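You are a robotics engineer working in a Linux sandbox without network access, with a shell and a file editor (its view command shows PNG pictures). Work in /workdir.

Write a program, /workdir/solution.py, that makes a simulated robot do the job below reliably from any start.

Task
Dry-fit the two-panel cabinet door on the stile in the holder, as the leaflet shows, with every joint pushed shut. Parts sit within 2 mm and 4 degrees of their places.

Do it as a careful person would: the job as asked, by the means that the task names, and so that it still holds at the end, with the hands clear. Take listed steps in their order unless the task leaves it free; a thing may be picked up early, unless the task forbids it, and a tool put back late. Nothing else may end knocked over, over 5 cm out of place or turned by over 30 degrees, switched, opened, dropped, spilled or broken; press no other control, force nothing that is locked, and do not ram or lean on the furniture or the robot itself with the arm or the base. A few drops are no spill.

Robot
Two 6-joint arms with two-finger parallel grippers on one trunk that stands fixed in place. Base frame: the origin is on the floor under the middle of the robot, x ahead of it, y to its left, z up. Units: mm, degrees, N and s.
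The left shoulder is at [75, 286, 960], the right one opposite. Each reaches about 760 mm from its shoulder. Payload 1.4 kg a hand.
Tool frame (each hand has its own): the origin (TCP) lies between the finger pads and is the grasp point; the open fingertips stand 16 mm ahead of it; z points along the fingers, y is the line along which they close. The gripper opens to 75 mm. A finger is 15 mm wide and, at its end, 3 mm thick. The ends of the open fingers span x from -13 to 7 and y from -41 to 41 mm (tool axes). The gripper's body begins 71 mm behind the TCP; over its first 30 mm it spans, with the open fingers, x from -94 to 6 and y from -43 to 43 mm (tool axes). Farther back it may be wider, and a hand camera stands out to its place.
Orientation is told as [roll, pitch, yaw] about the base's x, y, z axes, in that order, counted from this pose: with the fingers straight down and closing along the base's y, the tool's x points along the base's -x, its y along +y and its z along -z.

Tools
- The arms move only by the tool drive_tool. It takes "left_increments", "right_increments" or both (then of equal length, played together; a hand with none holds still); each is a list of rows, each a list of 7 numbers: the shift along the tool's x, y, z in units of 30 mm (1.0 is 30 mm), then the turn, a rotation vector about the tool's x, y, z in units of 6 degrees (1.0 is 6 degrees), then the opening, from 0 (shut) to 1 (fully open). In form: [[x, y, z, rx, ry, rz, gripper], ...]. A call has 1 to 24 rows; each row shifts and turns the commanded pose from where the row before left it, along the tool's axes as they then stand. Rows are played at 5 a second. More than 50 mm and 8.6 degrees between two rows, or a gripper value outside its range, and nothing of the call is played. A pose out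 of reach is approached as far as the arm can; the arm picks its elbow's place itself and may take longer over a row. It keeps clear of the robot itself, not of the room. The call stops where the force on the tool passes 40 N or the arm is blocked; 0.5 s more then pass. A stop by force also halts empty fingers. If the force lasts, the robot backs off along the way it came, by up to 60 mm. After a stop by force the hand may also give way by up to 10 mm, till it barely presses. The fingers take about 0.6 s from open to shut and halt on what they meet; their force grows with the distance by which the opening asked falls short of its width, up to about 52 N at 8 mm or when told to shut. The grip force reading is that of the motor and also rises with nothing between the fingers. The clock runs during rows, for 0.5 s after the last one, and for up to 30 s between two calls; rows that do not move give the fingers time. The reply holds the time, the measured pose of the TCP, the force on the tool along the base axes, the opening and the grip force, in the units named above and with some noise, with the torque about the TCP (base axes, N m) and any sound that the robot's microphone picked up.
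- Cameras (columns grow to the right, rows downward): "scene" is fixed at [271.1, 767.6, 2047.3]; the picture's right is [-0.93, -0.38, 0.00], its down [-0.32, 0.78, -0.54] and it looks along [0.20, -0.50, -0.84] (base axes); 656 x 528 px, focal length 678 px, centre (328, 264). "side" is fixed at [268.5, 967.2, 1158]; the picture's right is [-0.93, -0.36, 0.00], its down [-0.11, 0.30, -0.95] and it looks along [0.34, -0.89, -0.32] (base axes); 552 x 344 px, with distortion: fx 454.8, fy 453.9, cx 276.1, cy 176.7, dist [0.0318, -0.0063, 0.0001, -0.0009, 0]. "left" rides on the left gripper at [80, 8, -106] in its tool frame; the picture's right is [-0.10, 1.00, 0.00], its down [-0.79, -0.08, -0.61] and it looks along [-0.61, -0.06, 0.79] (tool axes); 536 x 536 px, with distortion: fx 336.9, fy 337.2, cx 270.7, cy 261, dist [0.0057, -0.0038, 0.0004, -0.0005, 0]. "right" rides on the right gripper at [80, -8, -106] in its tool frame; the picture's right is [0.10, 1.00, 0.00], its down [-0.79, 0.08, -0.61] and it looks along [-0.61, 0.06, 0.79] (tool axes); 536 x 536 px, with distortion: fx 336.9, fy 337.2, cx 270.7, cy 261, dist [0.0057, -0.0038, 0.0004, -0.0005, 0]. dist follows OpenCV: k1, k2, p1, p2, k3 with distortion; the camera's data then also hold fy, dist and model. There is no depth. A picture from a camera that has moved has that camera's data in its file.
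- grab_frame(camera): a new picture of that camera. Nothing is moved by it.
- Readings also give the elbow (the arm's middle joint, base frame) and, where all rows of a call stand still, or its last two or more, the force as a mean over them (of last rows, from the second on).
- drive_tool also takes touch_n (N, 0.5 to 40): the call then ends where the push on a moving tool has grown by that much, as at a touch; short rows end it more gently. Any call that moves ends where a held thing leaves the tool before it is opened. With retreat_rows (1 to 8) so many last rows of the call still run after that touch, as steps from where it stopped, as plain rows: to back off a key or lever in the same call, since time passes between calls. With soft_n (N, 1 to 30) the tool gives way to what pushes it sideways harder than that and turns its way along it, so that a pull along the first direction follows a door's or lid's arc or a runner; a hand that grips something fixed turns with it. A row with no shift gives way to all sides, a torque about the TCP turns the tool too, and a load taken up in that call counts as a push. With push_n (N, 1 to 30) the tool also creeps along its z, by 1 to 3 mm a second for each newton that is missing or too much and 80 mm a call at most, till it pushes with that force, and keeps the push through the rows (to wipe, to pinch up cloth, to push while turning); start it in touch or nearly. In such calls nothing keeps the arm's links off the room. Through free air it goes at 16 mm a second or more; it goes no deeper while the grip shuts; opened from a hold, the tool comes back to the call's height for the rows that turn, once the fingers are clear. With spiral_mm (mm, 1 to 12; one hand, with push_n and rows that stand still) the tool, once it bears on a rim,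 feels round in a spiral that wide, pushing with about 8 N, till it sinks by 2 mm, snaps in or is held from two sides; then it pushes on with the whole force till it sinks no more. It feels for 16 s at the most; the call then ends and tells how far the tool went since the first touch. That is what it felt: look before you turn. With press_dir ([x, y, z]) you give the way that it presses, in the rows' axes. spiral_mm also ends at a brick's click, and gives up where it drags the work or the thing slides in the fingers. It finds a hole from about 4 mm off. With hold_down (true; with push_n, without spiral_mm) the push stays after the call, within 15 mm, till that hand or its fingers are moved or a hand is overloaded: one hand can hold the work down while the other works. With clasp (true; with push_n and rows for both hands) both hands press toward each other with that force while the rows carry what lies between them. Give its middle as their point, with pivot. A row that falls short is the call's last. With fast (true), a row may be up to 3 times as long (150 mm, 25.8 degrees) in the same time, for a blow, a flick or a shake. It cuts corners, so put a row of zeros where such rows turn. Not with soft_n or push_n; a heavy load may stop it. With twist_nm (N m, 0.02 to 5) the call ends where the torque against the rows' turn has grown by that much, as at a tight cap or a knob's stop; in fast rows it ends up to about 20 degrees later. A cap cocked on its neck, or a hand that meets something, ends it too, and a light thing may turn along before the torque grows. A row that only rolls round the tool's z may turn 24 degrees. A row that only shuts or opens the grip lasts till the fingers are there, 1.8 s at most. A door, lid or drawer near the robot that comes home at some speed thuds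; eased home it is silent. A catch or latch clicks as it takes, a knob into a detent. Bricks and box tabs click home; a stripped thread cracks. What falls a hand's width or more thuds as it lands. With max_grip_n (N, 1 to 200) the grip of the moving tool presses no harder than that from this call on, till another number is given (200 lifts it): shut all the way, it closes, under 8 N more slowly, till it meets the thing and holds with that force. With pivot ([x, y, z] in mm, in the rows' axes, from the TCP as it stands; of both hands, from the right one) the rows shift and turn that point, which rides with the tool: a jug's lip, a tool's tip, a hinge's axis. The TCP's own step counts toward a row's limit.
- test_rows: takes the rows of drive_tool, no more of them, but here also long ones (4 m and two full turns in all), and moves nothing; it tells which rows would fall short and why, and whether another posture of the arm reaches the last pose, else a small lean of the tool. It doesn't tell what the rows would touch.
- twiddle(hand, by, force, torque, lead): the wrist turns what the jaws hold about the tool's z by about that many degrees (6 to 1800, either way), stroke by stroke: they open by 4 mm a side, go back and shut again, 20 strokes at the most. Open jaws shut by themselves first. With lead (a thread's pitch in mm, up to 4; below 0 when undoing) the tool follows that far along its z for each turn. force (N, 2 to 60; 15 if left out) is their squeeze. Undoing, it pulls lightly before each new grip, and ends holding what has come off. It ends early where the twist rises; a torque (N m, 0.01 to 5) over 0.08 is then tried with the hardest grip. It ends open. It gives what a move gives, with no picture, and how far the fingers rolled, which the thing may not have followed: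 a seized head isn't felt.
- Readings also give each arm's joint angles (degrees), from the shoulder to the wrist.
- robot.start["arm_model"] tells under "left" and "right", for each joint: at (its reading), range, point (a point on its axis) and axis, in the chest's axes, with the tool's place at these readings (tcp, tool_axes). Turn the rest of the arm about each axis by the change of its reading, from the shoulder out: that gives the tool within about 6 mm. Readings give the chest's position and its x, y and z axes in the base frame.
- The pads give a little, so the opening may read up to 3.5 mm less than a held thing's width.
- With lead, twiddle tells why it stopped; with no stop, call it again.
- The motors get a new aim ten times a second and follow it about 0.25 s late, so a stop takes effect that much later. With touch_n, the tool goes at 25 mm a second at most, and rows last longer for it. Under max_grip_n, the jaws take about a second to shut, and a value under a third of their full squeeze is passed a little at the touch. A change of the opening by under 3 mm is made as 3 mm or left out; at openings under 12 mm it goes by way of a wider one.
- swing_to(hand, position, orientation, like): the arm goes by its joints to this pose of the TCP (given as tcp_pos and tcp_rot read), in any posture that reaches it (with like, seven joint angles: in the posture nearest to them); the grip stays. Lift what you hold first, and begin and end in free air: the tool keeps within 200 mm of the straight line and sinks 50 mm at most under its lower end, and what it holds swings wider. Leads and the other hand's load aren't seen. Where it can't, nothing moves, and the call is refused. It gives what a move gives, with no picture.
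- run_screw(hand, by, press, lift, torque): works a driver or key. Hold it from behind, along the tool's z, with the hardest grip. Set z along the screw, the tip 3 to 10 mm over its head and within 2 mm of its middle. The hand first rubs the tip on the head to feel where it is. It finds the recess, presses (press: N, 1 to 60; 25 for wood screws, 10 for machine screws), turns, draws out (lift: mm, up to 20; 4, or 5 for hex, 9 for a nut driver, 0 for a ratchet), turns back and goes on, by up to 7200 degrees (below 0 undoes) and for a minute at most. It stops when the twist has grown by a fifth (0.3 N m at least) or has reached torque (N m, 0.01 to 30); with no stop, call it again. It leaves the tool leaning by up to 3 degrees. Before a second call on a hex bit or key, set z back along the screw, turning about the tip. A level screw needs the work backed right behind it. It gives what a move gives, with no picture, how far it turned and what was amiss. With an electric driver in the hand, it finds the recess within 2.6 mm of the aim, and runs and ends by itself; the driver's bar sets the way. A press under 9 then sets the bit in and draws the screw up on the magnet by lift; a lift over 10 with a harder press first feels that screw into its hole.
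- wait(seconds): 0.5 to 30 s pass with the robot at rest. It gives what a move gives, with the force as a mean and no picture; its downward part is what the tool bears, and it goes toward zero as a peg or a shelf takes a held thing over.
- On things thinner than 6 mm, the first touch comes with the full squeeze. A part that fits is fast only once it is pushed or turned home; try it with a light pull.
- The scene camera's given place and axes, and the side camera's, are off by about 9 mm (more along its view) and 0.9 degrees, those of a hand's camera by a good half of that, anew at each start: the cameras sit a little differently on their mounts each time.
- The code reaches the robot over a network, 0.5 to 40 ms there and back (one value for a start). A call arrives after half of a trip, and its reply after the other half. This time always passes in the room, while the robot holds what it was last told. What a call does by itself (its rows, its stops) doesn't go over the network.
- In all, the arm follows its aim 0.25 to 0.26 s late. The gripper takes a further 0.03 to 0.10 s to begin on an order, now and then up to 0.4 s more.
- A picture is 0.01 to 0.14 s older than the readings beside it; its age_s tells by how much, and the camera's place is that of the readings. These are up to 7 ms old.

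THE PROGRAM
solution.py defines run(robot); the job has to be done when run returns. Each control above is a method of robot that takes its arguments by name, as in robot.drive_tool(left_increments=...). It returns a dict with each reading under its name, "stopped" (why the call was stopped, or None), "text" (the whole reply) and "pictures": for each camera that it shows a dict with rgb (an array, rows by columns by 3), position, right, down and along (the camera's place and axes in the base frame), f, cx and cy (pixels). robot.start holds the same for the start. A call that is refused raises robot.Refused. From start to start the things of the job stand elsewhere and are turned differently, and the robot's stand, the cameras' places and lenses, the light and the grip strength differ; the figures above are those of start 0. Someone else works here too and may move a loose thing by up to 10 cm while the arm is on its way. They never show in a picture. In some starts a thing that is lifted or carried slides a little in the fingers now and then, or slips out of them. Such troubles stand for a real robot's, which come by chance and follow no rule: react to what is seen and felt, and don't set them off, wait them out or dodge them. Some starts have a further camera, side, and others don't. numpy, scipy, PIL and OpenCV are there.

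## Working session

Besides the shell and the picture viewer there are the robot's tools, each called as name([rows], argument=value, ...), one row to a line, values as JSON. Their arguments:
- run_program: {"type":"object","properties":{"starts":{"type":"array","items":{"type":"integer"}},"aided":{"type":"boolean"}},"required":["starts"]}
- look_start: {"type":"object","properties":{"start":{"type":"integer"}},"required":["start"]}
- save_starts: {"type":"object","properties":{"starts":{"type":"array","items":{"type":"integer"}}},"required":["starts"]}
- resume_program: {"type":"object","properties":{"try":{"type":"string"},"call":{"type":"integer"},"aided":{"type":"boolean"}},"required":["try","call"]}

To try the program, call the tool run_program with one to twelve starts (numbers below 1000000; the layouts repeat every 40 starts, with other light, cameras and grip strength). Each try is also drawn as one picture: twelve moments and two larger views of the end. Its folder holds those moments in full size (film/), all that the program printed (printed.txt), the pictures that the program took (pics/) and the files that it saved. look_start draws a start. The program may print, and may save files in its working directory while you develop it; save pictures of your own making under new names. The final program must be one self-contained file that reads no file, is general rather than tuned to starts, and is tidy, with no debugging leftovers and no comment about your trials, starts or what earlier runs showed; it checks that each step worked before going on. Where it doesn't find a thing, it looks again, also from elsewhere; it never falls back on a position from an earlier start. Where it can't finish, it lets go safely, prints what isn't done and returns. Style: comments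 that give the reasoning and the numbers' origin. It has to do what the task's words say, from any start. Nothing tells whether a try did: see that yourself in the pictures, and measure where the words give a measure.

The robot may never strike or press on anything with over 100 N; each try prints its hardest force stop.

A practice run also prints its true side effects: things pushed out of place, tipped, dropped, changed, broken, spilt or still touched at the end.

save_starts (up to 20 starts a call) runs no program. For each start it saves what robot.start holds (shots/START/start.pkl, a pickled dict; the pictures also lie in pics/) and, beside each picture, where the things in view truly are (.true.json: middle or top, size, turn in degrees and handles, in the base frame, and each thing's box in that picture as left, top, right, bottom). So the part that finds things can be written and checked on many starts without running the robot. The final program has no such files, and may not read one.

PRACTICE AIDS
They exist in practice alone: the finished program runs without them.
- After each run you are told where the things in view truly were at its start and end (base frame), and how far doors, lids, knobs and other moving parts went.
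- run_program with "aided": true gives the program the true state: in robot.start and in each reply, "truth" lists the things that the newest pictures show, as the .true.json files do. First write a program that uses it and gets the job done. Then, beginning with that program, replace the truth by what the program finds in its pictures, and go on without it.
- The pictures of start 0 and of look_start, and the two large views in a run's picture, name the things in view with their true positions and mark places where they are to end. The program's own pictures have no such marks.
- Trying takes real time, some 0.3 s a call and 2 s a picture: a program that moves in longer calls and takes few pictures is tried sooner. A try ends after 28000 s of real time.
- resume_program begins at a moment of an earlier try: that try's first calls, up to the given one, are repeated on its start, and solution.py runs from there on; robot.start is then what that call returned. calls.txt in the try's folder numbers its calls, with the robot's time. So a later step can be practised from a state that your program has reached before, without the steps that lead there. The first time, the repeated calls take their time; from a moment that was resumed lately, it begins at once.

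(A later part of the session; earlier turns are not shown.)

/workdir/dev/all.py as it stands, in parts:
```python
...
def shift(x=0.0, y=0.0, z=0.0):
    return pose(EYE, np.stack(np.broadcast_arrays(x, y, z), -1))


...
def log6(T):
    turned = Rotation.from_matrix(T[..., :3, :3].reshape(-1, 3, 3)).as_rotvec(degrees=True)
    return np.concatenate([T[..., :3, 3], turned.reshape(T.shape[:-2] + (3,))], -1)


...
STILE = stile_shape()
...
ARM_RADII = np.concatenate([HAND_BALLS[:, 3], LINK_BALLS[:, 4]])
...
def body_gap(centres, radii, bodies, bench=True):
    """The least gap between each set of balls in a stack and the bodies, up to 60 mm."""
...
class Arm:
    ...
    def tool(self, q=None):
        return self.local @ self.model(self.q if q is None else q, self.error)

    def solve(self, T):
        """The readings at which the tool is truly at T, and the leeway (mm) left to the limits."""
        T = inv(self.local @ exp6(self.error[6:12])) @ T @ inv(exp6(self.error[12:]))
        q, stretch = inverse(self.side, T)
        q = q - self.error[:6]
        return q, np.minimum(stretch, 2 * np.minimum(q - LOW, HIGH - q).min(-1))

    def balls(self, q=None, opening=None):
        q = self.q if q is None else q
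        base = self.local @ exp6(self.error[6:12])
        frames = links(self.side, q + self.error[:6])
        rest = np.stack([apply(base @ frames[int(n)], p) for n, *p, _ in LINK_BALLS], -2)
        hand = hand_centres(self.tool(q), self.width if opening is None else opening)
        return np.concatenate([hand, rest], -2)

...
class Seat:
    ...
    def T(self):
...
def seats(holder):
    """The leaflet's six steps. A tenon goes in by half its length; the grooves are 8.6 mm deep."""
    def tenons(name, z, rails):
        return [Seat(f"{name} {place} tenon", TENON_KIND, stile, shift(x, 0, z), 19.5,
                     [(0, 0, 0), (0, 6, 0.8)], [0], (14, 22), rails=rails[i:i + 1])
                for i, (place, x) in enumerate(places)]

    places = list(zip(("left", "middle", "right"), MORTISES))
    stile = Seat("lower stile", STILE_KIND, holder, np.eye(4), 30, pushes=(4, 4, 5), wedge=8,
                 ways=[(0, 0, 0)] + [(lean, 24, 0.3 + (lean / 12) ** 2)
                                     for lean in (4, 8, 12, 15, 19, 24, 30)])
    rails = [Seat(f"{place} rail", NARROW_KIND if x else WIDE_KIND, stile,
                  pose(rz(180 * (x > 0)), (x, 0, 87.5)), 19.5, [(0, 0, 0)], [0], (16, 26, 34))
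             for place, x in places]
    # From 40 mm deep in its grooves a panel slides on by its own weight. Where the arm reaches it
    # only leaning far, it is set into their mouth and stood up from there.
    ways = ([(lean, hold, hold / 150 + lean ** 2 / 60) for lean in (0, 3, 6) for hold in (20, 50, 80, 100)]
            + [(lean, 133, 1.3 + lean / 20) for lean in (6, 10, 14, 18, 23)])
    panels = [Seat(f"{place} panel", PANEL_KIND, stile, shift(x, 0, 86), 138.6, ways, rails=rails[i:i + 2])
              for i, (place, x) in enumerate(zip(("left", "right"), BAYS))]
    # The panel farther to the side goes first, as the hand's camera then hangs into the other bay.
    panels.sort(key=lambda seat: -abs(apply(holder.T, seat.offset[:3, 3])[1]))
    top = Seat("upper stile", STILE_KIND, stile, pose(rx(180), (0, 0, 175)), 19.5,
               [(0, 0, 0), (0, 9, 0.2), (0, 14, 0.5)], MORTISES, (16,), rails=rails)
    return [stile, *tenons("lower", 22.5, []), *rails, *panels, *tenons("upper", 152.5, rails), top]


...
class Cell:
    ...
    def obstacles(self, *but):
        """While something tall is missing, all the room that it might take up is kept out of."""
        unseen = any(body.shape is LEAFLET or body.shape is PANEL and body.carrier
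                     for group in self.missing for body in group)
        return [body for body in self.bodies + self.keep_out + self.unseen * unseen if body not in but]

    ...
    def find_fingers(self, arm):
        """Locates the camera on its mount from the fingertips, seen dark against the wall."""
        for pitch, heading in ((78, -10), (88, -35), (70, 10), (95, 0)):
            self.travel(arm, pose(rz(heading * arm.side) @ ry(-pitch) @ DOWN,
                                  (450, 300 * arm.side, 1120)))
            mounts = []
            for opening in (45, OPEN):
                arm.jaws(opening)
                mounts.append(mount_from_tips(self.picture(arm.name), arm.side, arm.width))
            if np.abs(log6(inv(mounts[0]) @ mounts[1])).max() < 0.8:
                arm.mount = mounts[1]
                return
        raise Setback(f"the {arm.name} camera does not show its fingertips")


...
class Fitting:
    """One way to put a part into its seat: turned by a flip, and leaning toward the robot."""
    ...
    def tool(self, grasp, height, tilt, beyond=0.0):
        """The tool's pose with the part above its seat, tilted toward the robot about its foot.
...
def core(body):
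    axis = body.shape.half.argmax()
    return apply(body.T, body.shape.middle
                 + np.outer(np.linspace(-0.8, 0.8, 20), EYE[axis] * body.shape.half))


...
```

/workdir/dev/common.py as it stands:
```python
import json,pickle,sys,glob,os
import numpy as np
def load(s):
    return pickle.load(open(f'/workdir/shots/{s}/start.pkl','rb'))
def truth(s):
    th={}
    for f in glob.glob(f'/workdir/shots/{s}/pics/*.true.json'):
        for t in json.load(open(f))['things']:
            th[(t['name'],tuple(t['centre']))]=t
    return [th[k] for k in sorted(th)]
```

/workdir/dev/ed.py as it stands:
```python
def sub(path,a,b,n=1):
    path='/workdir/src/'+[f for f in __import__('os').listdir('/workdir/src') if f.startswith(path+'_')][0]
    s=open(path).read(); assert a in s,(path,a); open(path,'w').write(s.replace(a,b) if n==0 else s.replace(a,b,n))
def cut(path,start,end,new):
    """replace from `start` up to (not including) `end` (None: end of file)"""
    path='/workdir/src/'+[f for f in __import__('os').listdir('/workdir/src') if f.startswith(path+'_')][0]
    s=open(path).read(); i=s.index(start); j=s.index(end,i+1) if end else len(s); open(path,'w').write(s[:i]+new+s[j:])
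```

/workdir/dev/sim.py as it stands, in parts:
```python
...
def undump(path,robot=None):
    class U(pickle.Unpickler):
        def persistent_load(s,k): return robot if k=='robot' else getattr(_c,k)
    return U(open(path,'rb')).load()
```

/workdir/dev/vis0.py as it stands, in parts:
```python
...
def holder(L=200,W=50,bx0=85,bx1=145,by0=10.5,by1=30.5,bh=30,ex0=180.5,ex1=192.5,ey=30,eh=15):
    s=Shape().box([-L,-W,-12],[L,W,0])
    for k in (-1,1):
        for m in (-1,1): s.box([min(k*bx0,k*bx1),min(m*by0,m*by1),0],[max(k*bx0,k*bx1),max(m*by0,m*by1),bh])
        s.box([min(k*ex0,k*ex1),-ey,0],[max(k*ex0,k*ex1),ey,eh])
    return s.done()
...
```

```bash
cd /workdir/dev; cat > t25.py <<'E'
from sim import *
import core
core.say=print
for path in ('../runs/032_start69/setback0819.pkl','../runs/032_start44/setback0795.pkl'):
    cell=undump(path,None)
    seat=cell.seats[-1]
    print(path, log6(cell.holder.T), [ (b.name, log6(b.T).round()) for b in cell.bodies if b not in cell.door], [g[0].name for g in cell.missing])
    part=[b for b in cell.bodies if b.shape is STILE and b not in cell.door][0]
    print('seat',log6(seat.T))
    G=part.kind.grasps
    for arm in cell.arms:
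        for (lean,hold,extra),flip in itertools.product(seat.ways,part.kind.flips):
            way=Fitting(seat,flip,lean,hold)
            last=way.tool(G.T,hold,lean)
            q,leeway=arm.solve(np.array([last,last@shift(z=-G.back),way.tool(G.T,seat.entry-2,lean),way.tool(G.T,seat.entry+10,way.tilt)]))
            l=leeway.min(0)-3
            i=np.flatnonzero(l>1)
            gap=body_gap(arm.balls(q[:,i],G.width[i]+6),ARM_RADII,cell.obstacles(part)).min(0) if len(i) else np.array([])
            print(arm.name,hold,len(i),'max leeway %.0f'%l.max(),'gaps',np.sort(gap)[::-1][:5].round(1))
E
python3 t25.py
```

```text
../runs/032_start69/setback0819.pkl [538.7 -64.  774.5   0.    0.  -89.1] [('holder', array([539., -64., 774.,   0.,   0., -89.])), ('leaflet', array([789., 249., 753.,  -1.,   0., -78.])), ('stile', array([384., -94., 751.,  73., -64., -64.])), ('block', array([ 411., -423.,  750.,   -0.,    0., -104.])), ('stand', array([ 602., -371.,  753.,   -0.,   -0., -133.]))] []
seat [ 539.2  -62.6  949.5  128.2 -126.1   -0.2]
left 0 32 max leeway 52 gaps [-4.5 -4.5 -4.5 -4.6 -4.6]
left 0 32 max leeway 52 gaps [-4.5 -4.5 -4.5 -4.6 -4.6]
left 9 32 max leeway 53 gaps [-4.5 -4.5 -4.5 -4.5 -4.6]
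left 9 32 max leeway 53 gaps [-4.5 -4.5 -4.5 -4.5 -4.6]
left 14 32 max leeway 53 gaps [ 0.   0.  -0.1 -0.1 -0.1]
left 14 32 max leeway 53 gaps [ 0.   0.  -0.1 -0.1 -0.1]
right 0 37 max leeway 47 gaps [-4.5 -4.5 -4.5 -4.6 -4.6]
right 0 37 max leeway 47 gaps [-4.5 -4.5 -4.5 -4.6 -4.6]
right 9 37 max leeway 50 gaps [-4.5 -4.5 -4.5 -4.5 -4.6]
right 9 37 max leeway 50 gaps [-4.5 -4.5 -4.5 -4.5 -4.6]
right 14 37 max leeway 53 gaps [ 0.   0.  -0.1 -0.1 -0.1]
right 14 37 max leeway 53 gaps [ 0.   0.  -0.1 -0.1 -0.1]
../runs/032_start44/setback0795.pkl [559.3  93.2 774.5   0.    0.  -89.6] [('holder', array([559.,  93., 774.,   0.,   0., -90.])), ('stile', array([376., 113., 752.,  68., -70., -71.])), ('block', array([ 439., -252.,  751.,   -1.,    0., -102.])), ('stand', array([ 602., -240.,  753.,   -1.,    0., -109.])), ('leaflet', array([857., 470., 753.,  -1.,   1., -79.]))] []
seat [ 559.8   93.   949.5  127.5 -126.8   -0.2]
left 0 39 max leeway 41 gaps [-4.  -4.1 -4.1 -4.3 -4.3]
left 0 39 max leeway 41 gaps [-4.  -4.1 -4.1 -4.3 -4.3]
left 9 40 max leeway 44 gaps [-3.9 -3.9 -4.  -4.  -4.3]
left 9 40 max leeway 44 gaps [-3.9 -3.9 -4.  -4.  -4.3]
left 14 40 max leeway 47 gaps [0.1 0.1 0.1 0.1 0.1]
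left 14 40 max leeway 47 gaps [0.1 0.1 0.1 0.1 0.1]
right 0 31 max leeway 53 gaps [-4.  -4.1 -4.1 -4.3 -4.3]
right 0 31 max leeway 53 gaps [-4.  -4.1 -4.1 -4.3 -4.3]
right 9 31 max leeway 56 gaps [-3.9 -3.9 -4.  -4.  -4.3]
right 9 31 max leeway 56 gaps [-3.9 -3.9 -4.  -4.  -4.3]
right 14 31 max leeway 56 gaps [0.1 0.1 0.1 0.1 0.1]
right 14 31 max leeway 56 gaps [0.1 0.1 0.1 0.1 0.1]
```

```bash
cd /workdir; cat src/b_shapes.py src/d_hand.py
```

```text
# ---------------------------------------------------------------------------
# Shapes: convex pieces (what hides and what collides) and edges (what is seen)
# ---------------------------------------------------------------------------

TABLE = 740.0                           # height of the bench top
PLATE = 12.0                            # thickness of the holder's plate
MORTISES = (-157.5, 0.0, 157.5)         # along a stile, from its middle
BAYS = (-81.5, 81.5)                    # middles of the two panels along a stile


def corners(lo, hi):
    return np.array(list(itertools.product(*zip(lo, hi))), float)


def bounds(points):
    lo, hi = points.min(0), points.max(0)
    return (hi + lo) / 2, (hi - lo) / 2


class Shape:
    """Edges are kept as sample points, each with its tangent and the normals of its two faces."""

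    def __init__(self, spacing=4.0, colour="wood"):
        self.spacing, self.colour = spacing, colour
        self.hulls, self.planes, self.rows = [], [], []

    def solid(self, points):
        hull = ConvexHull(points)
        self.hulls.append(np.asarray(points, float)[hull.vertices])
        self.planes.append(np.unique(hull.equations.round(4), axis=0))
        return self

    def edge(self, a, b, n1, n2, into=(0, 0, 0)):
        """`into` points from the rim of a mortise or groove into that darker hollow."""
        a, b = np.array(a, float), np.array(b, float)
        count = max(round(norm(b - a) / self.spacing), 1)
        for t in (np.arange(count) + 0.5) / count:
            self.rows.append([a + t * (b - a), (b - a) / count, n1, n2, into])

    def box(self, lo, hi):
        ends = np.array([lo, hi], float)
        for k, u, v in itertools.product(range(3), (0, 1), (0, 1)):
            i, j = (k + 1) % 3, (k + 2) % 3
            a = ends[0].copy()
            a[i], a[j] = ends[u, i], ends[v, j]
            b = a.copy()
            b[k] = ends[1, k]
            self.edge(a, b, EYE[i] * (2 * u - 1), EYE[j] * (2 * v - 1))
        return self.solid(corners(lo, hi))

    def hollow(self, x0, x1, half_width, z):
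        """The rim of a mortise or groove in the face at height z."""
        normal = Z * np.sign(z)
        for side in (-1, 1):
            y = side * half_width
            self.edge((x0, y, z), (x1, y, z), normal, normal, -side * Y)
        for x, into in ((x0, X), (x1, -X)):
            self.edge((x, -half_width, z), (x, half_width, z), normal, normal, into)

    def done(self):
        rows = np.array(self.rows, float).reshape(-1, 5, 3)
        self.point, self.step, self.n1, self.n2, self.into = np.swapaxes(rows, 0, 1)
        self.vertices = np.vstack(self.hulls)
        self.middle, self.half = bounds(self.vertices)
        self.boxes = [bounds(hull) for hull in self.hulls]
        return self


def stile_shape():
    """x along the stile, y through its thickness, the mortises in the +z face."""
    shape = Shape().box((-180, -10, -22.5), (180, 10, 22.5))
    for x in MORTISES:
        shape.hollow(x - 10.4, x + 10.4, 4.25, 22.5)
    for x in BAYS:
        shape.hollow(x - 61.5, x + 61.5, 3.45, 22.5)
    return shape.done()


def rail_shape(width, grooves):
    """x across the rail, y through its thickness, z along it; a single groove is on +x."""
    shape, half = Shape(3.0), width / 2
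    shape.solid(corners((-half, -10, -65), (half, 10, 65)))
    for sx, sy in itertools.product((-1, 1), (-1, 1)):
        shape.edge((sx * half, sy * 10, -65), (sx * half, sy * 10, 65), sx * X, sy * Y)
        lip, floor = (3.45 * sy, sx * (half - 8.6)) if sx in grooves else (0, None)
        if lip:
            shape.edge((sx * half, lip, -65), (sx * half, lip, 65), sx * X, sx * X, -sy * Y)
        for sz in (-1, 1):
            z, end = 65 * sz, sz * Z
            shape.edge((0, sy * 10, z), (sx * half, sy * 10, z), sy * Y, end)
            shape.edge((sx * half, lip, z), (sx * half, sy * 10, z), sx * X, end)
            if lip:
                shape.edge((floor, lip, z), (sx * half, lip, z), end, end)
                shape.edge((floor, 0, z), (floor, lip, z), end, end)
    for z in (-65, 65):
        shape.hollow(-10.4, 10.4, 4.25, z)
    return shape.done()


def holder_shape():
    """The origin is where the middle of the seated stile is; the plate's top is 22.5 below."""
    shape, floor = Shape(5.0), -22.5
    shape.box((-197.5, -45, floor - PLATE), (197.5, 45, floor))
    for s in (-1, 1):
        x0, x1 = sorted((80.4 * s, 140 * s))
        shape.box((x0, 10.4, floor), (x1, 33.7, floor + 30))
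        shape.box((x0, -33.7, floor), (x1, -10.4, floor + 30))
        x0, x1 = sorted((181.2 * s, 195.4 * s))
        shape.box((x0, -30, floor), (x1, 30, floor + 15.8))
    return shape.done()


def lofted_shape(rings, spacing, colour):
    """A convex solid from a stack of polygons, each with the same number of corners."""
    ends = [np.tile(unit(a.mean(0) - b.mean(0)), (len(a), 1)) for a, b in (rings[:2], rings[:1:-1])]
    faces = [unit(np.cross(np.roll(a, -1, 0) - a, b - a)) for a, b in zip(rings, rings[1:])]
    faces = [ends[0], *faces, ends[1]]
    shape = Shape(spacing, colour).solid(np.vstack(rings))
    for k, ring in enumerate(rings):
        for i in range(len(ring)):
            shape.edge(ring[i], ring[(i + 1) % len(ring)], faces[k][i], faces[k + 1][i])
            if k + 1 < len(rings):
                shape.edge(ring[i], rings[k + 1][i], faces[k + 1][i - 1], faces[k + 1][i])
    return shape.done()


def tenon_shape():
    """20 x 8 x 39 mm, of eight-sided section, tapering by 1.3 mm toward both ends."""
    def ring(w, t, bevel, z):
        half = [(w, t - bevel), (w - bevel, t), (bevel - w, t), (-w, t - bevel)]
        return np.array([(s * x, s * y, z) for s in (1, -1) for x, y in half])

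    return lofted_shape([ring(8.7, 2.8, 1.6, -19.5), ring(10, 4, 2.3, -16.8), ring(10, 4, 2.3, 16.8),
                         ring(8.7, 2.8, 1.6, 19.5)], 2.0, "beech")


def panel_shape():
    """121 x 6 x 144 mm; over the last 4 mm all round, both faces slope to a 3 mm edge."""
    ring = np.array([(1, 0, -1), (-1, 0, -1), (-1, 0, 1), (1, 0, 1)])
    return lofted_shape([ring * (60.5 - inset, 0, 72 - inset) + y * Y
                         for y, inset in ((-3, 4), (-1.5, 0), (1.5, 0), (3, 4))], 4.0, "orange")


def leaflet_shape():
    """An A3 card that leans back by 30 degrees on a prop; the origin is on the bench."""
    shape = Shape(10.0, "white")
    rim = np.array([(-210, -96, 0), (210, -96, 0), (210, 52, 259), (-210, 52, 259)])
    face = unit(np.cross(rim[1] - rim[0], rim[2] - rim[1]))
    for a, b in zip(rim, np.roll(rim, -1, 0)):
        out = 0.01 * unit(np.cross(b - a, face))
        shape.edge(a, b, out + face, out - face)
    shape.solid(np.vstack([rim, rim - face])).done()
    shape.middle, shape.half = bounds(corners((-210, -96, 0), (210, 97, 265)))
    shape.boxes = [bounds(corners((-210, 0.57 * z - 96, 0), (210, 97 - z / 7, z + 22)))
                   for z in range(0, 250, 22)]
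    return shape


def block_shape(size, colour=None):
    half = np.array(size) / 2
    return Shape(colour=colour).box(-half, half).done()


STILE = stile_shape()
NARROW_RAIL = rail_shape(45, (1,))
WIDE_RAIL = rail_shape(56, (-1, 1))
HOLDER = holder_shape()
PANEL = panel_shape()
BLOCK = block_shape((116, 140, 18), "brown")
STAND = block_shape((150, 100, 26), "brown")
LEAFLET = leaflet_shape()
TENON = tenon_shape()


class Body:
    def __init__(self, name, shape, T, carrier=None):
        self.name, self.shape, self.T = name, shape, T
        self.examined = False           # whether a hand's camera has seen it where it is now
        self.carrier = carrier          # the block or stand that it stands in


# ---------------------------------------------------------------------------
# The robot's own shape and kinematics; side is +1 for the left arm, -1 for the right
# ---------------------------------------------------------------------------

# Joint ranges and link lengths are those of robot.start["arm_model"], without its idle joint;
# the elbow is not taken past straight, nor the wrist to where its axes line up.
LOW = np.array([-148, -88, 16, -88, 10, -118.0])
HIGH = np.array([173, 118, 175, 88, 170, 118.0])
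LOWEST, HIGHEST = LOW - (0, 0, 0, 0, 7, 0), HIGH + (0, 0, 0, 0, 7, 0)        # for their aims
UPPER_ARM, FOREARM, ELBOW_CRANK, WRIST = 264.0, 245.0, 60.0, 74.2
TOOL = np.array([44.0, 0, 166])         # from where the last two axes cross to the TCP
OPEN = 75.0
PINCH = np.array([0, 0, 9.0])           # middle of the fingertips' bearing, in the tool's frame
FINGERTIP = np.array([5.0, 1.63, 16])   # the tip's corner nearest the camera, off the pad's face


def links(side, q):
    """The frames after each joint, and lastly the tool's, for angles q (... x 6)."""
    q = np.moveaxis(np.asarray(q, float), -1, 0)
    frames = [pose(rz(-side * q[0]), (60, 300 * side, 960))]
    for R, step in ((ry(q[1]), (20, 0, 0)), (ry(q[2]), (0, 0, UPPER_ARM)),
                    (ry(q[3]), (-ELBOW_CRANK, 0, FOREARM)),
                    (rx(side * (90 - q[4])), (0, 0, WRIST)),
                    (rz(-side * q[5]), (0, 0, 0)), (EYE, TOOL)):
        frames.append(frames[-1] @ pose(R, step))
    return frames


def forward(side, q):
    return links(side, q)[-1]


def inverse(side, T):
    """The one set of angles for each pose, and how many mm the arm could stretch farther."""
    R = T[..., :3, :3]
    w = T[..., :3, 3] - R @ TOOL - (60, 300 * side, 960)
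    heading = np.arctan2(w[..., 1], w[..., 0])
    M = rz(-heading / DEG) @ R
    pitch = (np.arctan2(M[..., 0, 2], M[..., 2, 2]) + 1) % (2 * np.pi) - 1
    out = norm(w[..., :2]) - 20 - WRIST * np.sin(pitch)
    up = w[..., 2] - WRIST * np.cos(pitch)
    fore, span = np.hypot(FOREARM, ELBOW_CRANK), np.hypot(out, up)
    # The elbow keeps a bend of 9 degrees: a straight arm can no longer be steered along itself.
    bend = np.arccos(np.clip((span ** 2 - UPPER_ARM ** 2 - fore ** 2) / (2 * UPPER_ARM * fore),
                             -1, np.cos(9 * DEG)))
    q2 = np.arctan2(out, up) - np.arctan2(fore * np.sin(bend), UPPER_ARM + fore * np.cos(bend))
    q3 = bend + np.arctan2(ELBOW_CRANK, FOREARM)
    q5 = np.pi / 2 + side * np.arcsin(np.clip(M[..., 1, 2], -1, 1))
    q6 = -side * np.arctan2(M[..., 1, 0], M[..., 1, 1])
    q = np.stack([-side * heading, q2, q3, pitch - q2 - q3, q5, q6], -1)
    return q / DEG, UPPER_ARM + fore - 2 - span


def torques(side, q, points, force):
    """What each joint bears (N m) when the arm exerts a force at a point, or at each of several."""
    frames = links(side, q)
    ways = (-side * Z, Y, Y, Y, -side * X, -side * Z)
    axes = np.array([f[:3, :3] @ way for f, way in zip(frames, ways)])
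    levers = points[..., None, :] - np.array([f[:3, 3] for f in frames[:6]])
    return (np.cross(axes, levers) * force[..., None, :]).sum(-1) / 1000


def camera_mount(side):
    """The hand camera's nominal pose in the tool's frame."""
    u, _, v = np.linalg.svd([[-0.10 * side, -0.79, -0.61], [1, -0.08 * side, -0.06 * side],
                             [0, -0.61, 0.79]])
    return pose(u @ v, (80, 8 * side, -106))


# A finger in slices: z, then from and to along x, then its two faces off the pad's plane.
FINGER = np.array([[16, -6, 5, 0, 3.2], [0, -12, 5.5, 0, 5.5], [-22, -30, 6, 0.5, 13],
                   [-42, -56, 6, 2, 21], [-60, -90, 6, 3, 23]])


@functools.lru_cache(maxsize=None)
def hand_shape(opening):
    """The gripper as it hides things from a camera: two fingers, their rack and the motors."""
    shape = Shape()
    for sign in (-1, 1):
        slices = [corners((x0, sign * (opening / 2 + y0), z), (x1, sign * (opening / 2 + y1), z))
                  for z, x0, x1, y0, y1 in FINGER]
        for a, b in zip(slices, slices[1:]):
            shape.solid(np.vstack([a, b]))
    shape.solid(corners((-92, -44, -86), (5, 44, -62)))
    return shape.solid(corners((-78, -34, -270), (-10, 34, -86))).done()


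def hand_balls():
    """The gripper as it collides: rows of x, y, z, radius and the way it moves as the jaws open.

    All but the fingers are a few mm too big, as they need more leeway than the fingertips.
    """
    balls = []
    for z in (14.4, 11, 7, 3, -2, -8, -15, -23, -32, -42, -52):
        x0, x1, y0, y1 = (np.interp(-z, -FINGER[:, 0], column) for column in FINGER.T[1:])
        r = (y1 - y0) / 2
        for x in np.linspace(x0 + r, x1 - r, 4 if z > -40 else 6):
            balls += [(x, sign * (y0 + r), z, r, sign) for sign in (-1, 1)]
    balls += [(x, y, -75, 17, 0) for x, y in zip(*grid(np.linspace(-80, -8, 5), (-32, -11, 11, 32)))]
    balls += [(-44, 0, z, 36, 0) for z in (-105, -135, -166)] + [(-82, 0, -95, 20, 0)]
    balls += [(x, 0, -125 + x / 10, 9, 0) for x in range(0, 80, 12)]        # the camera's rod
    return np.array(balls + [(86, 0, -114, 24, 0)])                          # the camera


HAND_BALLS = hand_balls()
FINGER_BALLS = HAND_BALLS[:, 4] != 0
# The rest of the arm: the number of the link, then x, y, z and radius in its frame.
LINK_BALLS = np.array([(1, 0, 0, z, 48) for z in (90, 150, 210, 264)]
                      + [(2, -60, 0, z, 46) for z in (30, 85, 140, 195, 245)]
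                      + [(3, -25, 0, 35, 45), (3, -62, 0, 74, 38)])
ARM_RADII = np.concatenate([HAND_BALLS[:, 3], LINK_BALLS[:, 4]])


def hand_centres(T, opening):
    spread = np.asarray(opening)[..., None, None] / 2 * np.outer(HAND_BALLS[:, 4], Y)
    return apply(T, HAND_BALLS[:, :3] + spread)


def box_gaps(centres, radii, T, half):
    """How far balls stay off a box."""
    over = np.abs((centres - T[:3, 3]) @ T[:3, :3]) - half
    return norm(np.maximum(over, 0)) + np.minimum(over.max(-1), 0) - radii


def ball_gap(a, a_radii, b, b_radii):
    """The least gap between two sets of balls, or between stacks of such sets."""
    squares = ((a * a).sum(-1)[..., :, None] + (b * b).sum(-1)[..., None, :]
               - 2 * a @ np.swapaxes(b, -1, -2))
    return (np.sqrt(np.maximum(squares, 0)) - a_radii[:, None] - b_radii).min((-1, -2))


def body_gap(centres, radii, bodies, bench=True):
    """The least gap between each set of balls in a stack and the bodies, up to 60 mm."""
    gap = np.minimum((centres[..., 2] - TABLE - radii).min(-1) if bench else 60, 60)
    gap = gap + np.zeros(centres.shape[:-2])
    flat, radii = centres.reshape(-1, *centres.shape[-2:]), np.asarray(radii, float)
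    for body in bodies if len(flat) else ():
        near = box_gaps(flat, radii, body.T @ shift(*body.shape.middle), body.shape.half)
        sets, balls = np.nonzero(near < gap.reshape(-1, 1))
        for middle, half in body.shape.boxes:
            found = box_gaps(flat[sets, balls], radii[balls], body.T @ shift(*middle), half)
            least = gap.flatten()
            np.minimum.at(least, sets, found)
            gap = least.reshape(gap.shape)
    return gap


def overlaps(points, bodies):
    return body_gap(points, np.zeros(len(points)), bodies, bench=False) < 0
```

```bash
cd /workdir/dev; cat > t25.py <<'E'
from sim import *
import core
core.say=print
for path in ('../runs/032_start69/setback0819.pkl','../runs/032_start44/setback0795.pkl'):
    cell=undump(path,None)
    seat=cell.seats[-1]
    part=[b for b in cell.bodies if b.shape is STILE and b not in cell.door][0]
    G=part.kind.grasps
    arm=cell.left
    way=Fitting(seat,part.kind.flips[0],0,0)
    last=way.tool(G.T,0,0)
    q,leeway=arm.solve(last)
    i=np.flatnonzero(leeway>5)
    for b in cell.obstacles(part):
        g=body_gap(arm.balls(q[i],G.width[i]+6),ARM_RADII,[b],bench=False)
        print(b.name,log6(b.T).round(1),np.sort(g)[::-1][[0,len(g)//2,-1]].round(1))
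    for k in i[:40:3]: print(log6(G.T[k]).round(0),G.width[k],last[k,:3,3].round(),last[k,:3,2].round(2))
    break
E
python3 t25.py
```

```text
holder [538.7 -64.  774.5   0.    0.  -89.1] [60. 60. 60.]
leaflet [789.4 249.1 752.7  -0.9   0.2 -77.9] [60. 60. 60.]
block [ 411.5 -422.8  749.8   -0.2    0.1 -103.9] [60. 60. 60.]
tenon [538.7 -62.8 797.   -0.1   0.  -89.1] [60. 60. 60.]
tenon [536.6  94.8 926.9  -0.2   0.1 -89.1] [60.  60.   8.5]
tenon [ 541.9 -220.2  927.6   -1.     0.1  -89.3] [60. 60. 44.]
tenon [536.2  94.7 796.9  -0.1   0.  -89.1] [60. 60. 60.]
tenon [ 541.2 -220.2  797.1   -0.1    0.   -89.1] [60. 60. 60.]
tenon [539.  -62.2 927.   -0.1   0.1 -89.4] [48.5 17.2  1.3]
stand [ 602.  -370.5  752.6   -0.    -0.  -132.9] [60. 60. 60.]
rail [538.8 -62.2 862.   -0.1   0.1 -89.4] [41.3 -0.9 -8.1]
rail [ 541.6 -220.4  862.1    0.2    0.2   90.7] [60.  60.  32.2]
rail [536.4  94.8 861.9  -0.2   0.1 -89.1] [60.  60.   2.5]
stile [538.7 -62.8 774.5  -0.1   0.  -89.1] [60. 60. 60.]
panel [ 540.2 -144.2  861.8   -0.2    0.   -88.7] [60.  31.1 -5.2]
panel [537.7  18.4 862.    0.    0.4 -89.1] [60.  -4.5 -4.9]
zone [  5.   0. 425.   0.   0.   0.] [60. 60. 60.]
zone [  638.7 -1089.    465.      0.      0.      0. ] [60. 60. 60.]
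zone [638.7 961.  465.    0.    0.    0. ] [60. 60. 60.]
zone [1138.7  -64.   750.     0.     0.     0. ] [60. 60. 60.]
[-29.  11.   0.  89. -12. -12.] 45.0 [528. -34. 950.] [ 1.   0.3 -0. ]
[ -32.   11.    0.   -0. -127.  127.] 45.0 [527. -31. 950.] [ 1.  0. -0.]
[-38.  10.   0.  88.  24.  24.] 45.0 [529. -25. 950.] [ 0.9 -0.5 -0. ]
[ -57.   11.    0.  -16. -119.  119.] 45.0 [527.  -6. 949.] [ 1.   0.3 -0. ]
[-63.  11.   0.  89.  12.  12.] 45.0 [527.  -0. 949.] [ 1.  -0.2 -0. ]
[ -66.   10.    0.  -30.  110. -110.] 45.0 [528.   3. 949.] [ 0.9 -0.5 -0. ]
[26. 10. -0. 88. 24. 24.] 45.0 [530. -89. 950.] [ 0.9 -0.5 -0. ]
[  32.   11.   -0.   -0.  127. -127.] 45.0 [528. -95. 950.] [ 1.  0. -0.]
[ 35.  11.  -0.  89. -12. -12.] 45.0 [529. -98. 950.] [ 1.   0.3 -0. ]
[  57.   11.   -0.  -16.  119. -119.] 45.0 [ 529. -120.  950.] [ 1.  -0.2 -0. ]
[60. 11. -0. 90.  0.  0.] 45.0 [ 529. -123.  950.] [ 1.  0. -0.]
```

```bash
cd /workdir; PYTHONPATH=dev python3 - <<'E'
from ed import *
sub('f',"[(0, 0, 0), (0, 9, 0.2), (0, 14, 0.5)]","[(0, 0, 0), (0, 9, 0.2), (0, 14, 0.5), (0, 17, 0.9)]")
sub('g',"arm.side, arm.width))\n            if np.abs(log6(inv(mounts[0]) @ mounts[1])).max() < 0.8:","arm.side, opening))\n            if np.abs(log6(inv(mounts[0]) @ mounts[1])).max() < 1.5:")
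E
cat ev trc mo; W=210 ./ev 59 | awk -F'[][]' '$2>=560 && $2<=860' | head -120
```

```text
#!/bin/bash
# ev START : the events of the newest run
W=${W:-170} ./trc $1 | grep -v 'look L.*True\|show L\|PRINT setback\|] line \|] ev \|] find \|] examine \|clamped'
#!/bin/bash
# tr [start] : newest trace
d=$(ls -d /workdir/runs/*start$1 | tail -1); cat $d/trace.txt | sed 's/  */ /g; s/\[ /[/g; s/ \]/]/g' | cut -c1-${W:-240}
#!/usr/bin/env python3
# mo START n1 n2 ... [-s scale] : mosaic of look pictures of the newest run
import sys,glob,cv2,numpy as np
a=sys.argv[1:]; s=None
if '-s' in a: s=float(a[-1]); a=a[:-2]
d=sorted(glob.glob(f'/workdir/runs/*start{a[0]}'))[-1] if '_' not in a[0] else '/workdir/runs/'+a[0]
ims=[cv2.imread(f'{d}/L{int(n):03d}.jpg') for n in a[1:]]
s=s or (1 if len(ims)==1 else .65)
ims=[cv2.resize(i,None,fx=s,fy=s,interpolation=cv2.INTER_AREA) for i in ims]
h=max(i.shape[0] for i in ims); w=max(i.shape[1] for i in ims)
ims=[np.pad(i,((0,h-i.shape[0]),(0,w-i.shape[1]),(0,0))) for i in ims]; n=min(2,len(ims))
while len(ims)%n: ims.append(0*ims[0])
cv2.imwrite('/workdir/dev/m.png',np.vstack([np.hstack(ims[i:i+n]) for i in range(0,len(ims),n)]))
[564] look L140 ['right'] False sup 1.00/0 cam 0.0/0.0 0.1s
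[564] plan 1.4 right [61.5 0. 58. 127.3 0. -127.3] 0.0 (6, 20)
[576] plan 1.3 right [60.6 -0. 57.7 -126.4 0.4 128.1] 0.0 (6, 50)
[591] entered [2.4 -0.7 112.9 2.4 -1.9 115.1] [-2.7 -1.6 -1.1] [2.1 1.8]
[592] slid [1.2 -1.6 116.8 1.2 -2.4 116.9] [2.8 1.5 0.1]
[593] slid [-6.9 -1.3 118.9 -7. -0.1 113.3] [-3.1 -2.3 11.4]
[596] entered [-4.1 4.9 121.2 -4.3 7.7 115.5] [-1.3 -0.9 -0.5] [7.8 8.5]
[620] entered [0.7 -0.9 129.4 0.7 -1.1 129.7] [-2. -0.7 -0.8] [-0.1 -0.3]
[621] slid [-1.1 -3.2 129.1 -1.1 -3.7 128.] [11.3 3. 2.]
[624] entered [0.1 -0.9 129.7 0. -2. 128.8] [-3.1 -1.2 -0.4] [0.6 0.3]
[644] entered [-0.3 6.9 141.2 -0.4 2.7 139.7] [3.1 1.6 0.7] [-0.4 -2.4]
[661] entered [-1.1 0.9 139.8 -1.1 -0.1 137.9] [-0.7 -0.2 -0.5] [-0.1 -0.8]
[676] entered [1.5 3. 140.7 1.4 0. 139.4] [-6.8 -2.8 0.] [-0.1 -1.7]
[697] entered [-3.3 3.9 141.1 -3.3 1.3 139.4] [-8.6 -3.4 -1.4] [-0.4 -2.]
[698] SETBACK the panel does not go in
[704] ===== left panel
[704] plan 2.1 right [60.5 -0.1 58.2 -126.5 0.5 128.] 0.0 (6, 20)
[720] entered [-0.5 -0.9 130.2 -0.5 -0.3 130.2] [-1.2 -0.3 -0.1] [-0.2 -0.1]
[721] slid [-0.9 -4.3 127.9 -0.9 -4.5 126.4] [2.8 1.1 1.1]
[724] entered [-0.7 -1.2 128. -0.7 -0.3 126.6] [-1.4 -0.2 -1.7] [1.1 1.7]
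[740] entered [-1. 4.1 140.7 -1. 2.1 139.4] [-2.7 -1. -1.2] [-0.1 -1.3]
[755] entered [-0.4 3.5 141. -0.5 1.5 139.6] [9. 4.2 2.3] [-0.2 -1.4]
[777] entered [0. -0.8 140.7 0. -1.7 139.5] [1.2 0. -0.2] [-0.1 -1.]
[803] entered [1.4 1.1 140.6 1.4 0.7 139.6] [6.2 2.6 1.7] [-0. -0.7]
[820] entered [-2.9 0.2 139.3 -2.9 0.5 137.5] [2.6 1.2 -0.1] [-0.6 -0.6]
[821] SETBACK the panel does not go in
[827] ===== left panel
[827] plan 1.7 right [60.2 -0.1 58.8 -123.4 0.4 130.9] 0.0 (3, 50)
[849] entered [-0.9 1.4 140. -0.9 1. 138.2] [6.5 2.2 -1.2] [-0.7 -0.7]
```

```bash
cd /workdir; W=230 ./trc 59 | awk -F'[][]' '$2>=576 && $2<=662' | cut -c1-200 | head -60; W=200 ./ev 59 | awk -F'[][]' '$2>=849 && $2<=1100' | head -70
```

```text
[576] look L145 ['right'] True sup 0.87/80 | panel 0.86/75 [-0.1 0. -0.8 -0.2 0.6 -0.1] cam 0.2/0.0 0.7s
[576] plan 1.3 right [60.6 -0. 57.7 -126.4 0.4 128.1] 0.0 (6, 50)
[582] look L146 ['left', 'right'] True sup 0.87/652 | panel 0.94/203 [0.4 0. 0.4 -0.2 -0.8 -0.1] | stile 0.83/384 [-0.3 0.1 0.3 -0.2 0. -0.] | rail 0.85/227 [-0.9 -0.2 0. -0.1 0. -0.8] | rail 0.82/76 
[582] line 7 [-3.2 3.5 7.5 -1.7 3.5 6.7]
[586] look L147 ['left', 'right'] True sup 0.87/655 | panel 0.93/205 [0.2 0. 0.1 -0.2 -0. -0.1] | stile 0.83/383 [-0.2 0.1 0.2 -0.2 0. -0.] | rail 0.85/226 [-0.9 -0.2 0. 0. 0. -0.8] | rail 0.81/77 [0.
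[586] line 4 [0.2 0.2 2. 0.1 0.2 2.3]
[591] look L148 ['left', 'right'] True sup 0.85/613 | panel 0.87/192 [-0.3 0.1 -0.2 -0.2 0.1 -0.2] | stile 0.85/355 [0. 0. 0.2 0. 0.1 0.] | rail 0.84/206 [-0.9 -0.1 0. 0.4 0. -1.4] | rail 0.83/70 [0.7
[591] entered [2.4 -0.7 112.9 2.4 -1.9 115.1] [-2.7 -1.6 -1.1] [2.1 1.8]
[592] slid [1.2 -1.6 116.8 1.2 -2.4 116.9] [2.8 1.5 0.1]
[593] slid [-6.9 -1.3 118.9 -7. -0.1 113.3] [-3.1 -2.3 11.4]
[596] look L149 ['left', 'right'] True sup 0.75/619 | panel 0.86/191 [0.1 -0.1 -1.1 -0.2 0.4 0.3] | stile 0.69/362 [-0.4 0.1 0.2 0.2 -0.1 -0.] | rail 0.71/210 [0.2 0.1 0. 1.3 0. -2.] | rail 0.36/76 [-
[596] entered [-4.1 4.9 121.2 -4.3 7.7 115.5] [-1.3 -0.9 -0.5] [7.8 8.5]
[599] look L150 ['left', 'right'] True sup 0.87/655 | panel 0.92/202 [0.4 -0.2 -0.6 -0.3 0.1 -0.1] | stile 0.85/386 [0.1 0.1 0.3 -0.4 0. -0.] | rail 0.87/226 [-0.3 -0. 0. -0.6 0. 0.] | rail 0.79/77 [0
[599] line 7 [-10.2 4.5 6.2 -7.4 4.6 1.5]
[606] look L151 ['left', 'right'] True sup 0.88/648 | panel 0.93/203 [1.1 -0.1 0.6 -0.2 -0. -0.1] | stile 0.84/377 [-0. 0.2 0.3 -0.3 0. -0.] | rail 0.87/225 [-0.4 -0. 0. 0.1 0. 0.1] | rail 0.75/70 [0.
[606] line 4 [-1.4 0.3 -0.8 -1.7 0.3 -0.8]
[613] look L152 ['left', 'right'] True sup 0.87/645 | panel 0.92/204 [-1.3 0. 0.9 -0.2 -0.1 -0.1] | stile 0.84/374 [0.1 0.2 0.2 -0.3 0. -0.] | rail 0.87/222 [-0.4 -0. 0. -0. 0. 0.] | rail 0.72/70 [0.4
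[613] line 4 [-1.1 0.5 -2.2 -1.2 0.5 -2.1]
[617] look L153 ['left', 'right'] True sup 0.88/648 | panel 0.93/204 [-0.1 0. -0.2 -0.2 0. -0.1] | stile 0.84/377 [0. 0.2 0.2 -0.3 0. -0.] | rail 0.87/224 [-0.4 -0. 0. 0.1 0. 0.] | rail 0.76/70 [0.4 0
[617] line 4 [0.3 -0.2 0. -0.1 -0.2 -0.]
[620] look L154 ['left', 'right'] True sup 0.86/623 | panel 0.86/198 [-0. -0. -0.2 -0.2 0. -0.1] | stile 0.85/358 [-0. 0.2 0.3 -0.2 0. -0.] | rail 0.89/210 [-0.3 -0. 0. 0.1 0. 0.3] | rail 0.77/65 [0.4
[620] entered [0.7 -0.9 129.4 0.7 -1.1 129.7] [-2. -0.7 -0.8] [-0.1 -0.3]
[621] slid [-1.1 -3.2 129.1 -1.1 -3.7 128.] [11.3 3. 2.]
[624] look L155 ['left', 'right'] True sup 0.85/632 | panel 0.85/198 [0.4 -0.1 -0.6 -0.2 0.1 -0.1] | stile 0.85/366 [0. 0.1 0.3 -0.1 0. -0.] | rail 0.87/210 [-0.1 0. 0. 0.2 0. -0.2] | rail 0.79/73 [0.
[624] entered [0.1 -0.9 129.7 0. -2. 128.8] [-3.1 -1.2 -0.4] [0.6 0.3]
[627] look L156 ['left', 'right'] True sup 0.87/640 | panel 0.92/203 [0.1 -0.2 -0.7 -0.3 0.1 -0.2] | stile 0.83/370 [-0. 0.1 0.3 -0.3 0. -0.] | rail 0.86/225 [-0.3 -0. 0. 0.1 0. -0.4] | rail 0.72/63 [
[627] line 7 [-5.7 -0.6 -2. -6.6 -0.6 -2.3]
[634] look L157 ['left', 'right'] True sup 0.87/643 | panel 0.93/205 [-0.2 -0. 1.4 -0.2 -0.1 -0.1] | stile 0.83/371 [0.1 0.2 0.3 -0.2 0. -0.] | rail 0.86/225 [-0.2 0. 0. 0. 0. -0.6] | rail 0.73/63 [0.
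[634] line 4 [-1.7 2.7 1.7 -0.5 2.7 1.4]
[639] look L158 ['left', 'right'] True sup 0.87/642 | panel 0.94/204 [-0.2 -0. 0.1 -0.2 -0. -0.2] | stile 0.83/371 [-0. 0.1 0.3 -0.2 0. -0.] | rail 0.86/225 [-0.2 0. 0. 0. 0. -0.6] | rail 0.73/63 [0.3
[639] line 4 [-0.1 -0.1 1.1 -0.6 -0.1 1.3]
[644] look L159 ['left', 'right'] True sup 0.87/642 | panel 0.93/205 [-0.2 -0.1 -0.7 -0.2 0. -0.2] | stile 0.83/370 [-0.1 0.1 0.2 -0.3 0. -0.] | rail 0.85/225 [-0.2 -0. 0. 0.8 0. -0.4] | rail 0.71/61 
[644] entered [-0.3 6.9 141.2 -0.4 2.7 139.7] [3.1 1.6 0.7] [-0.4 -2.4]
[647] look L160 ['left', 'right'] True sup 0.87/647 | panel 0.93/202 [0.4 -0.1 0.2 -0.3 0.1 -0.2] | stile 0.84/378 [0. 0.1 0.3 -0.3 0. -0.] | rail 0.86/224 [-0.2 -0. 0. 0.1 0. -0.5] | rail 0.76/70 [0.
[647] line 7 [8.1 0.5 1.5 7.8 0.5 0.1]
[651] look L161 ['left', 'right'] True sup 0.87/641 | panel 0.94/203 [-0. -0.1 -0.9 -0.3 0.1 -0.3] | stile 0.83/370 [-0. 0.1 0.3 -0.2 0. -0.] | rail 0.86/224 [-0.2 0. 0. 0.1 0. -0.5] | rail 0.73/63 [0
[651] line 4 [1.7 -1.3 3. 1.6 -1.3 3.]
[656] look L162 ['left', 'right'] True sup 0.87/641 | panel 0.93/203 [-0.1 -0.2 -0. -0.3 0. -0.2] | stile 0.84/371 [-0. 0.1 0.3 -0.2 0. -0.] | rail 0.86/224 [-0.2 -0. 0. 0.1 0. -0.5] | rail 0.75/63 [0
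[656] line 4 [0.4 -0.5 -0.2 0.2 -0.5 -0.3]
[661] look L163 ['left', 'right'] True sup 0.86/632 | panel 0.91/201 [-0.2 -0.1 0.8 -0.2 -0.1 -0.2] | stile 0.83/364 [0. 0.1 0.3 -0.2 0. -0.] | rail 0.86/221 [-0.3 -0. 0. 0.3 0. -0.5] | rail 0.73/60 [
[661] entered [-1.1 0.9 139.8 -1.1 -0.1 137.9] [-0.7 -0.2 -0.5] [-0.1 -0.8]
[849] entered [-0.9 1.4 140. -0.9 1. 138.2] [6.5 2.2 -1.2] [-0.7 -0.7]
[862] entered [0.3 -1.5 133.4 0.3 -0.6 133.3] [-0.9 -1. -0.2] [-0.9 -0.5]
[863] slid [1.2 -4.8 118.2 1.2 -4.8 118.] [2.3 1.3 -0.6]
[864] slid [-6.7 -2.9 119.5 -6.8 -0.6 113.5] [-5.3 -2.5 10.]
[867] entered [-3.7 4.9 119. -3.8 2.3 113.4] [3.5 0.9 -0.5] [4.8 3.3]
[882] entered [-0.3 4. 140.5 -0.3 3.1 139.2] [2.9 0.6 0.8] [-0.6 -0.6]
[895] entered [0.8 -2.3 132.2 0.8 -1.9 131.9] [-2.4 -1.1 -0.2] [-0.6 -0.]
[896] slid [0.6 -3.1 122. 0.6 -2.4 121.7] [6.2 1.3 -0.5]
[897] slid [-7.7 -1. 123.7 -7.9 0.6 117.3] [-9.2 -3.7 9.8]
[900] entered [-4.3 5.7 124. -4.5 2.3 117.7] [10.9 4.2 -1.3] [5.3 3.6]
[916] entered [1.9 -1.5 131.6 1.9 -1.7 131.7] [-2. -0.2 -0.1] [-0.6 -0.6]
[917] slid [1. -2.8 120.7 1. -3.2 120.1] [3.4 0.9 -0.2]
[918] slid [-6.4 -1.6 122.8 -6.5 -0.6 116.7] [-6.7 -2.7 10.5]
[921] entered [-2.6 3. 122.2 -2.7 1.9 116.4] [1.6 0.6 -0.5] [3.8 3.1]
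[923] drive_tool ['heard: thud']
[925] followed [-60.7 28.9 29.5 -14.9 -17.7 -13.4 -20.6 -18.8 -20.4 -22.5 -39.6 -41.5 -49.2 -49. -49.9 -53.4 -52.3] [0.1 -0.1 1.6 0.1 -0. 1.]
[927] seated left panel [0. 0.5 1.6 0. -0.3 1.3] [-0.5 -0.9]
[927] true 1.4487085005999631 [([597.0, 121.0, 861.0], -90.0, 0)]
[927] ===== right panel
[932] plan 2.6 right [60.7 0. 4.4 147.4 -0. -103.2] 0.0 (18, 133)
[947] plan 2.4 right [59.6 0.1 2.8 147. -0.5 -103.7] 0.0 (18, 133)
[969] entered [1.2 1.2 133.2 1.2 1.7 133.1] [4.4 0.2 0.2] [0.7 0.6]
[973] stood up 10 15.584501498420089 [0.5 0.1 -1.5 0.1 0.2 -0.1]
[976] followed [-52.1 25.3 33.8 -5.8 -23.4 -27.1 -11.4 -26.4 -37.7 -38.8 -43.6 -44.8 -46.6 -45.4 -43.7 -46. -53.8 -51.8 -54.7] [0.5 0. 3.8 0.4 -0. 9.1]
[978] seated right panel [0.4 0.3 3.5 0.3 -0.2 9.1] [0.3 0.2]
[996] press left 0 3 give 8.3 pitch 90 sunk 1.5 [0.6 -0.1 1.4 0.4 -0. 9.2] [1.7 0.5 3.1] [0.8 0.1]
[1000] press left 0 5 give 8.3 pitch 90 sunk 0.4 [0.6 -0.1 1.5 0.4 -0. 9.2] [1.4 0.3 3.3] [0.7 0.1]
[1004] press left 0 8 give 8.3 pitch 90 sunk 0.0 [0.6 -0.1 1.4 0.4 -0. 9.2] [1.3 0.3 3.4] [0.8 0.1]
[1007] seated right panel [0.9 0.3 1.3 0.7 -1. 9.2] [0.5 0.1]
[1024] press left 0 3 give 8.4 pitch 90 sunk 0.2 [0.6 -0.1 1.8 0.4 -0. 9.1] [1.2 -0.3 2.8] [0.9 -0.2]
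[1028] press left 0 5 give 8.4 pitch 90 sunk 0.0 [0.6 -0.1 1.8 0.4 -0. 9.1] [1.8 -0.2 3.] [0.7 -0.1]
[1032] press left 0 8 give 8.5 pitch 90 sunk 0.0 [0.6 -0.1 1.2 0.4 -0. 8.9] [1.9 -0.6 3.6] [0. -0.1]
[1035] seated right panel [0.7 0.7 1.2 0.4 -1.4 9.] [0.5 -0.2]
[1051] press left 0 3 give 8.5 pitch 90 sunk 0.0 [0.6 -0.1 1.9 0.4 -0. 9.1] [1.7 -0.2 2.9] [0.6 -0.3]
[1055] press left 0 5 give 8.5 pitch 90 sunk 0.0 [0.6 -0.1 1.9 0.4 -0. 9.1] [2.1 -0.3 2.9] [0.3 -0.5]
[1059] press left 0 8 give 8.5 pitch 90 sunk 0.0 [0.6 -0.1 1.9 0.4 -0. 9.1] [2. -0.1 2.8] [0.1 -0.6]
[1062] seated right panel [0.6 0.5 1.4 0.3 -1.3 9.1] [0.3 -0.3]
[1083] press right 0 3 give 8.8 pitch 90 sunk 0.0 [0.7 -0.1 1.1 0.4 -0. 9.4] [-1.4 -1.7 -0.6] [0.6 -0.1]
[1087] press right 0 5 give 8.8 pitch 90 sunk 0.0 [0.7 -0.1 1.1 0.4 -0. 9.3] [-2.5 -1.6 -0.7] [0.6 -0.1]
[1091] press right 0 8 give 9.0 pitch 90 sunk 0.1 [0.7 -0. 0.8 0.4 -0. 9.1] [-2.1 -2.2 -0.2] [1.3 0.6]
[1094] seated right panel [0.7 0.8 1.7 0.4 -1. 9.6] [0.3 -0.2]
[1094] true 5.677736602978868 [([597.0, -39.0, 865.0], -90.0, 4)]
[1094] SETBACK the right panel is jammed
[1100] ===== right panel
```

```bash
cd /workdir; W=100 ./trc 59 | awk -F'[][]' '$2>=960 && $2<=1000' | grep look | cut -c1-60; d=$(ls -d runs/*start59|tail -1); ls $d | head -30 | tr '\n' ' '; ls $d/film | tr '\n' ' '
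```

```text
[964] look L224 ['left', 'right'] True sup 0.81/571 | panel 
[969] look L225 ['left', 'right'] True sup 0.80/569 | panel 
[976] look L226 ['left', 'right'] True sup 0.59/451 | stile 
[978] look L227 ['left', 'right'] True sup 0.73/404 | panel 
[983] look L228 ['left', 'right'] True sup 0.77/545 | panel 
[990] look L229 ['left', 'right'] True sup 0.77/532 | panel 
[996] look L230 ['left', 'right'] True sup 0.75/512 | panel 
[1000] look L231 ['left', 'right'] True sup 0.74/519 | panel
L001.jpg L002.jpg L003.jpg L004.jpg L005.jpg L006.jpg L007.jpg L008.jpg L009.jpg L010.jpg L011.jpg L012.jpg L013.jpg L014.jpg L015.jpg L016.jpg L017.jpg L018.jpg L019.jpg L020.jpg L021.jpg L022.jpg L023.jpg L024.jpg L025.jpg L026.jpg L027.jpg L028.jpg L029.jpg L030.jpg 00_0s.png 01_89s.png 02_159s.png 03_304s.png 04_453s.png 05_696s.png 06_847s.png 07_1114s.png 08_1319s.png 09_1576s.png 10_1592s.png 11_1605s.png 
```

```bash
cd /workdir; ./mo 59 225 227 -s .75
```

```text
(no output)
```

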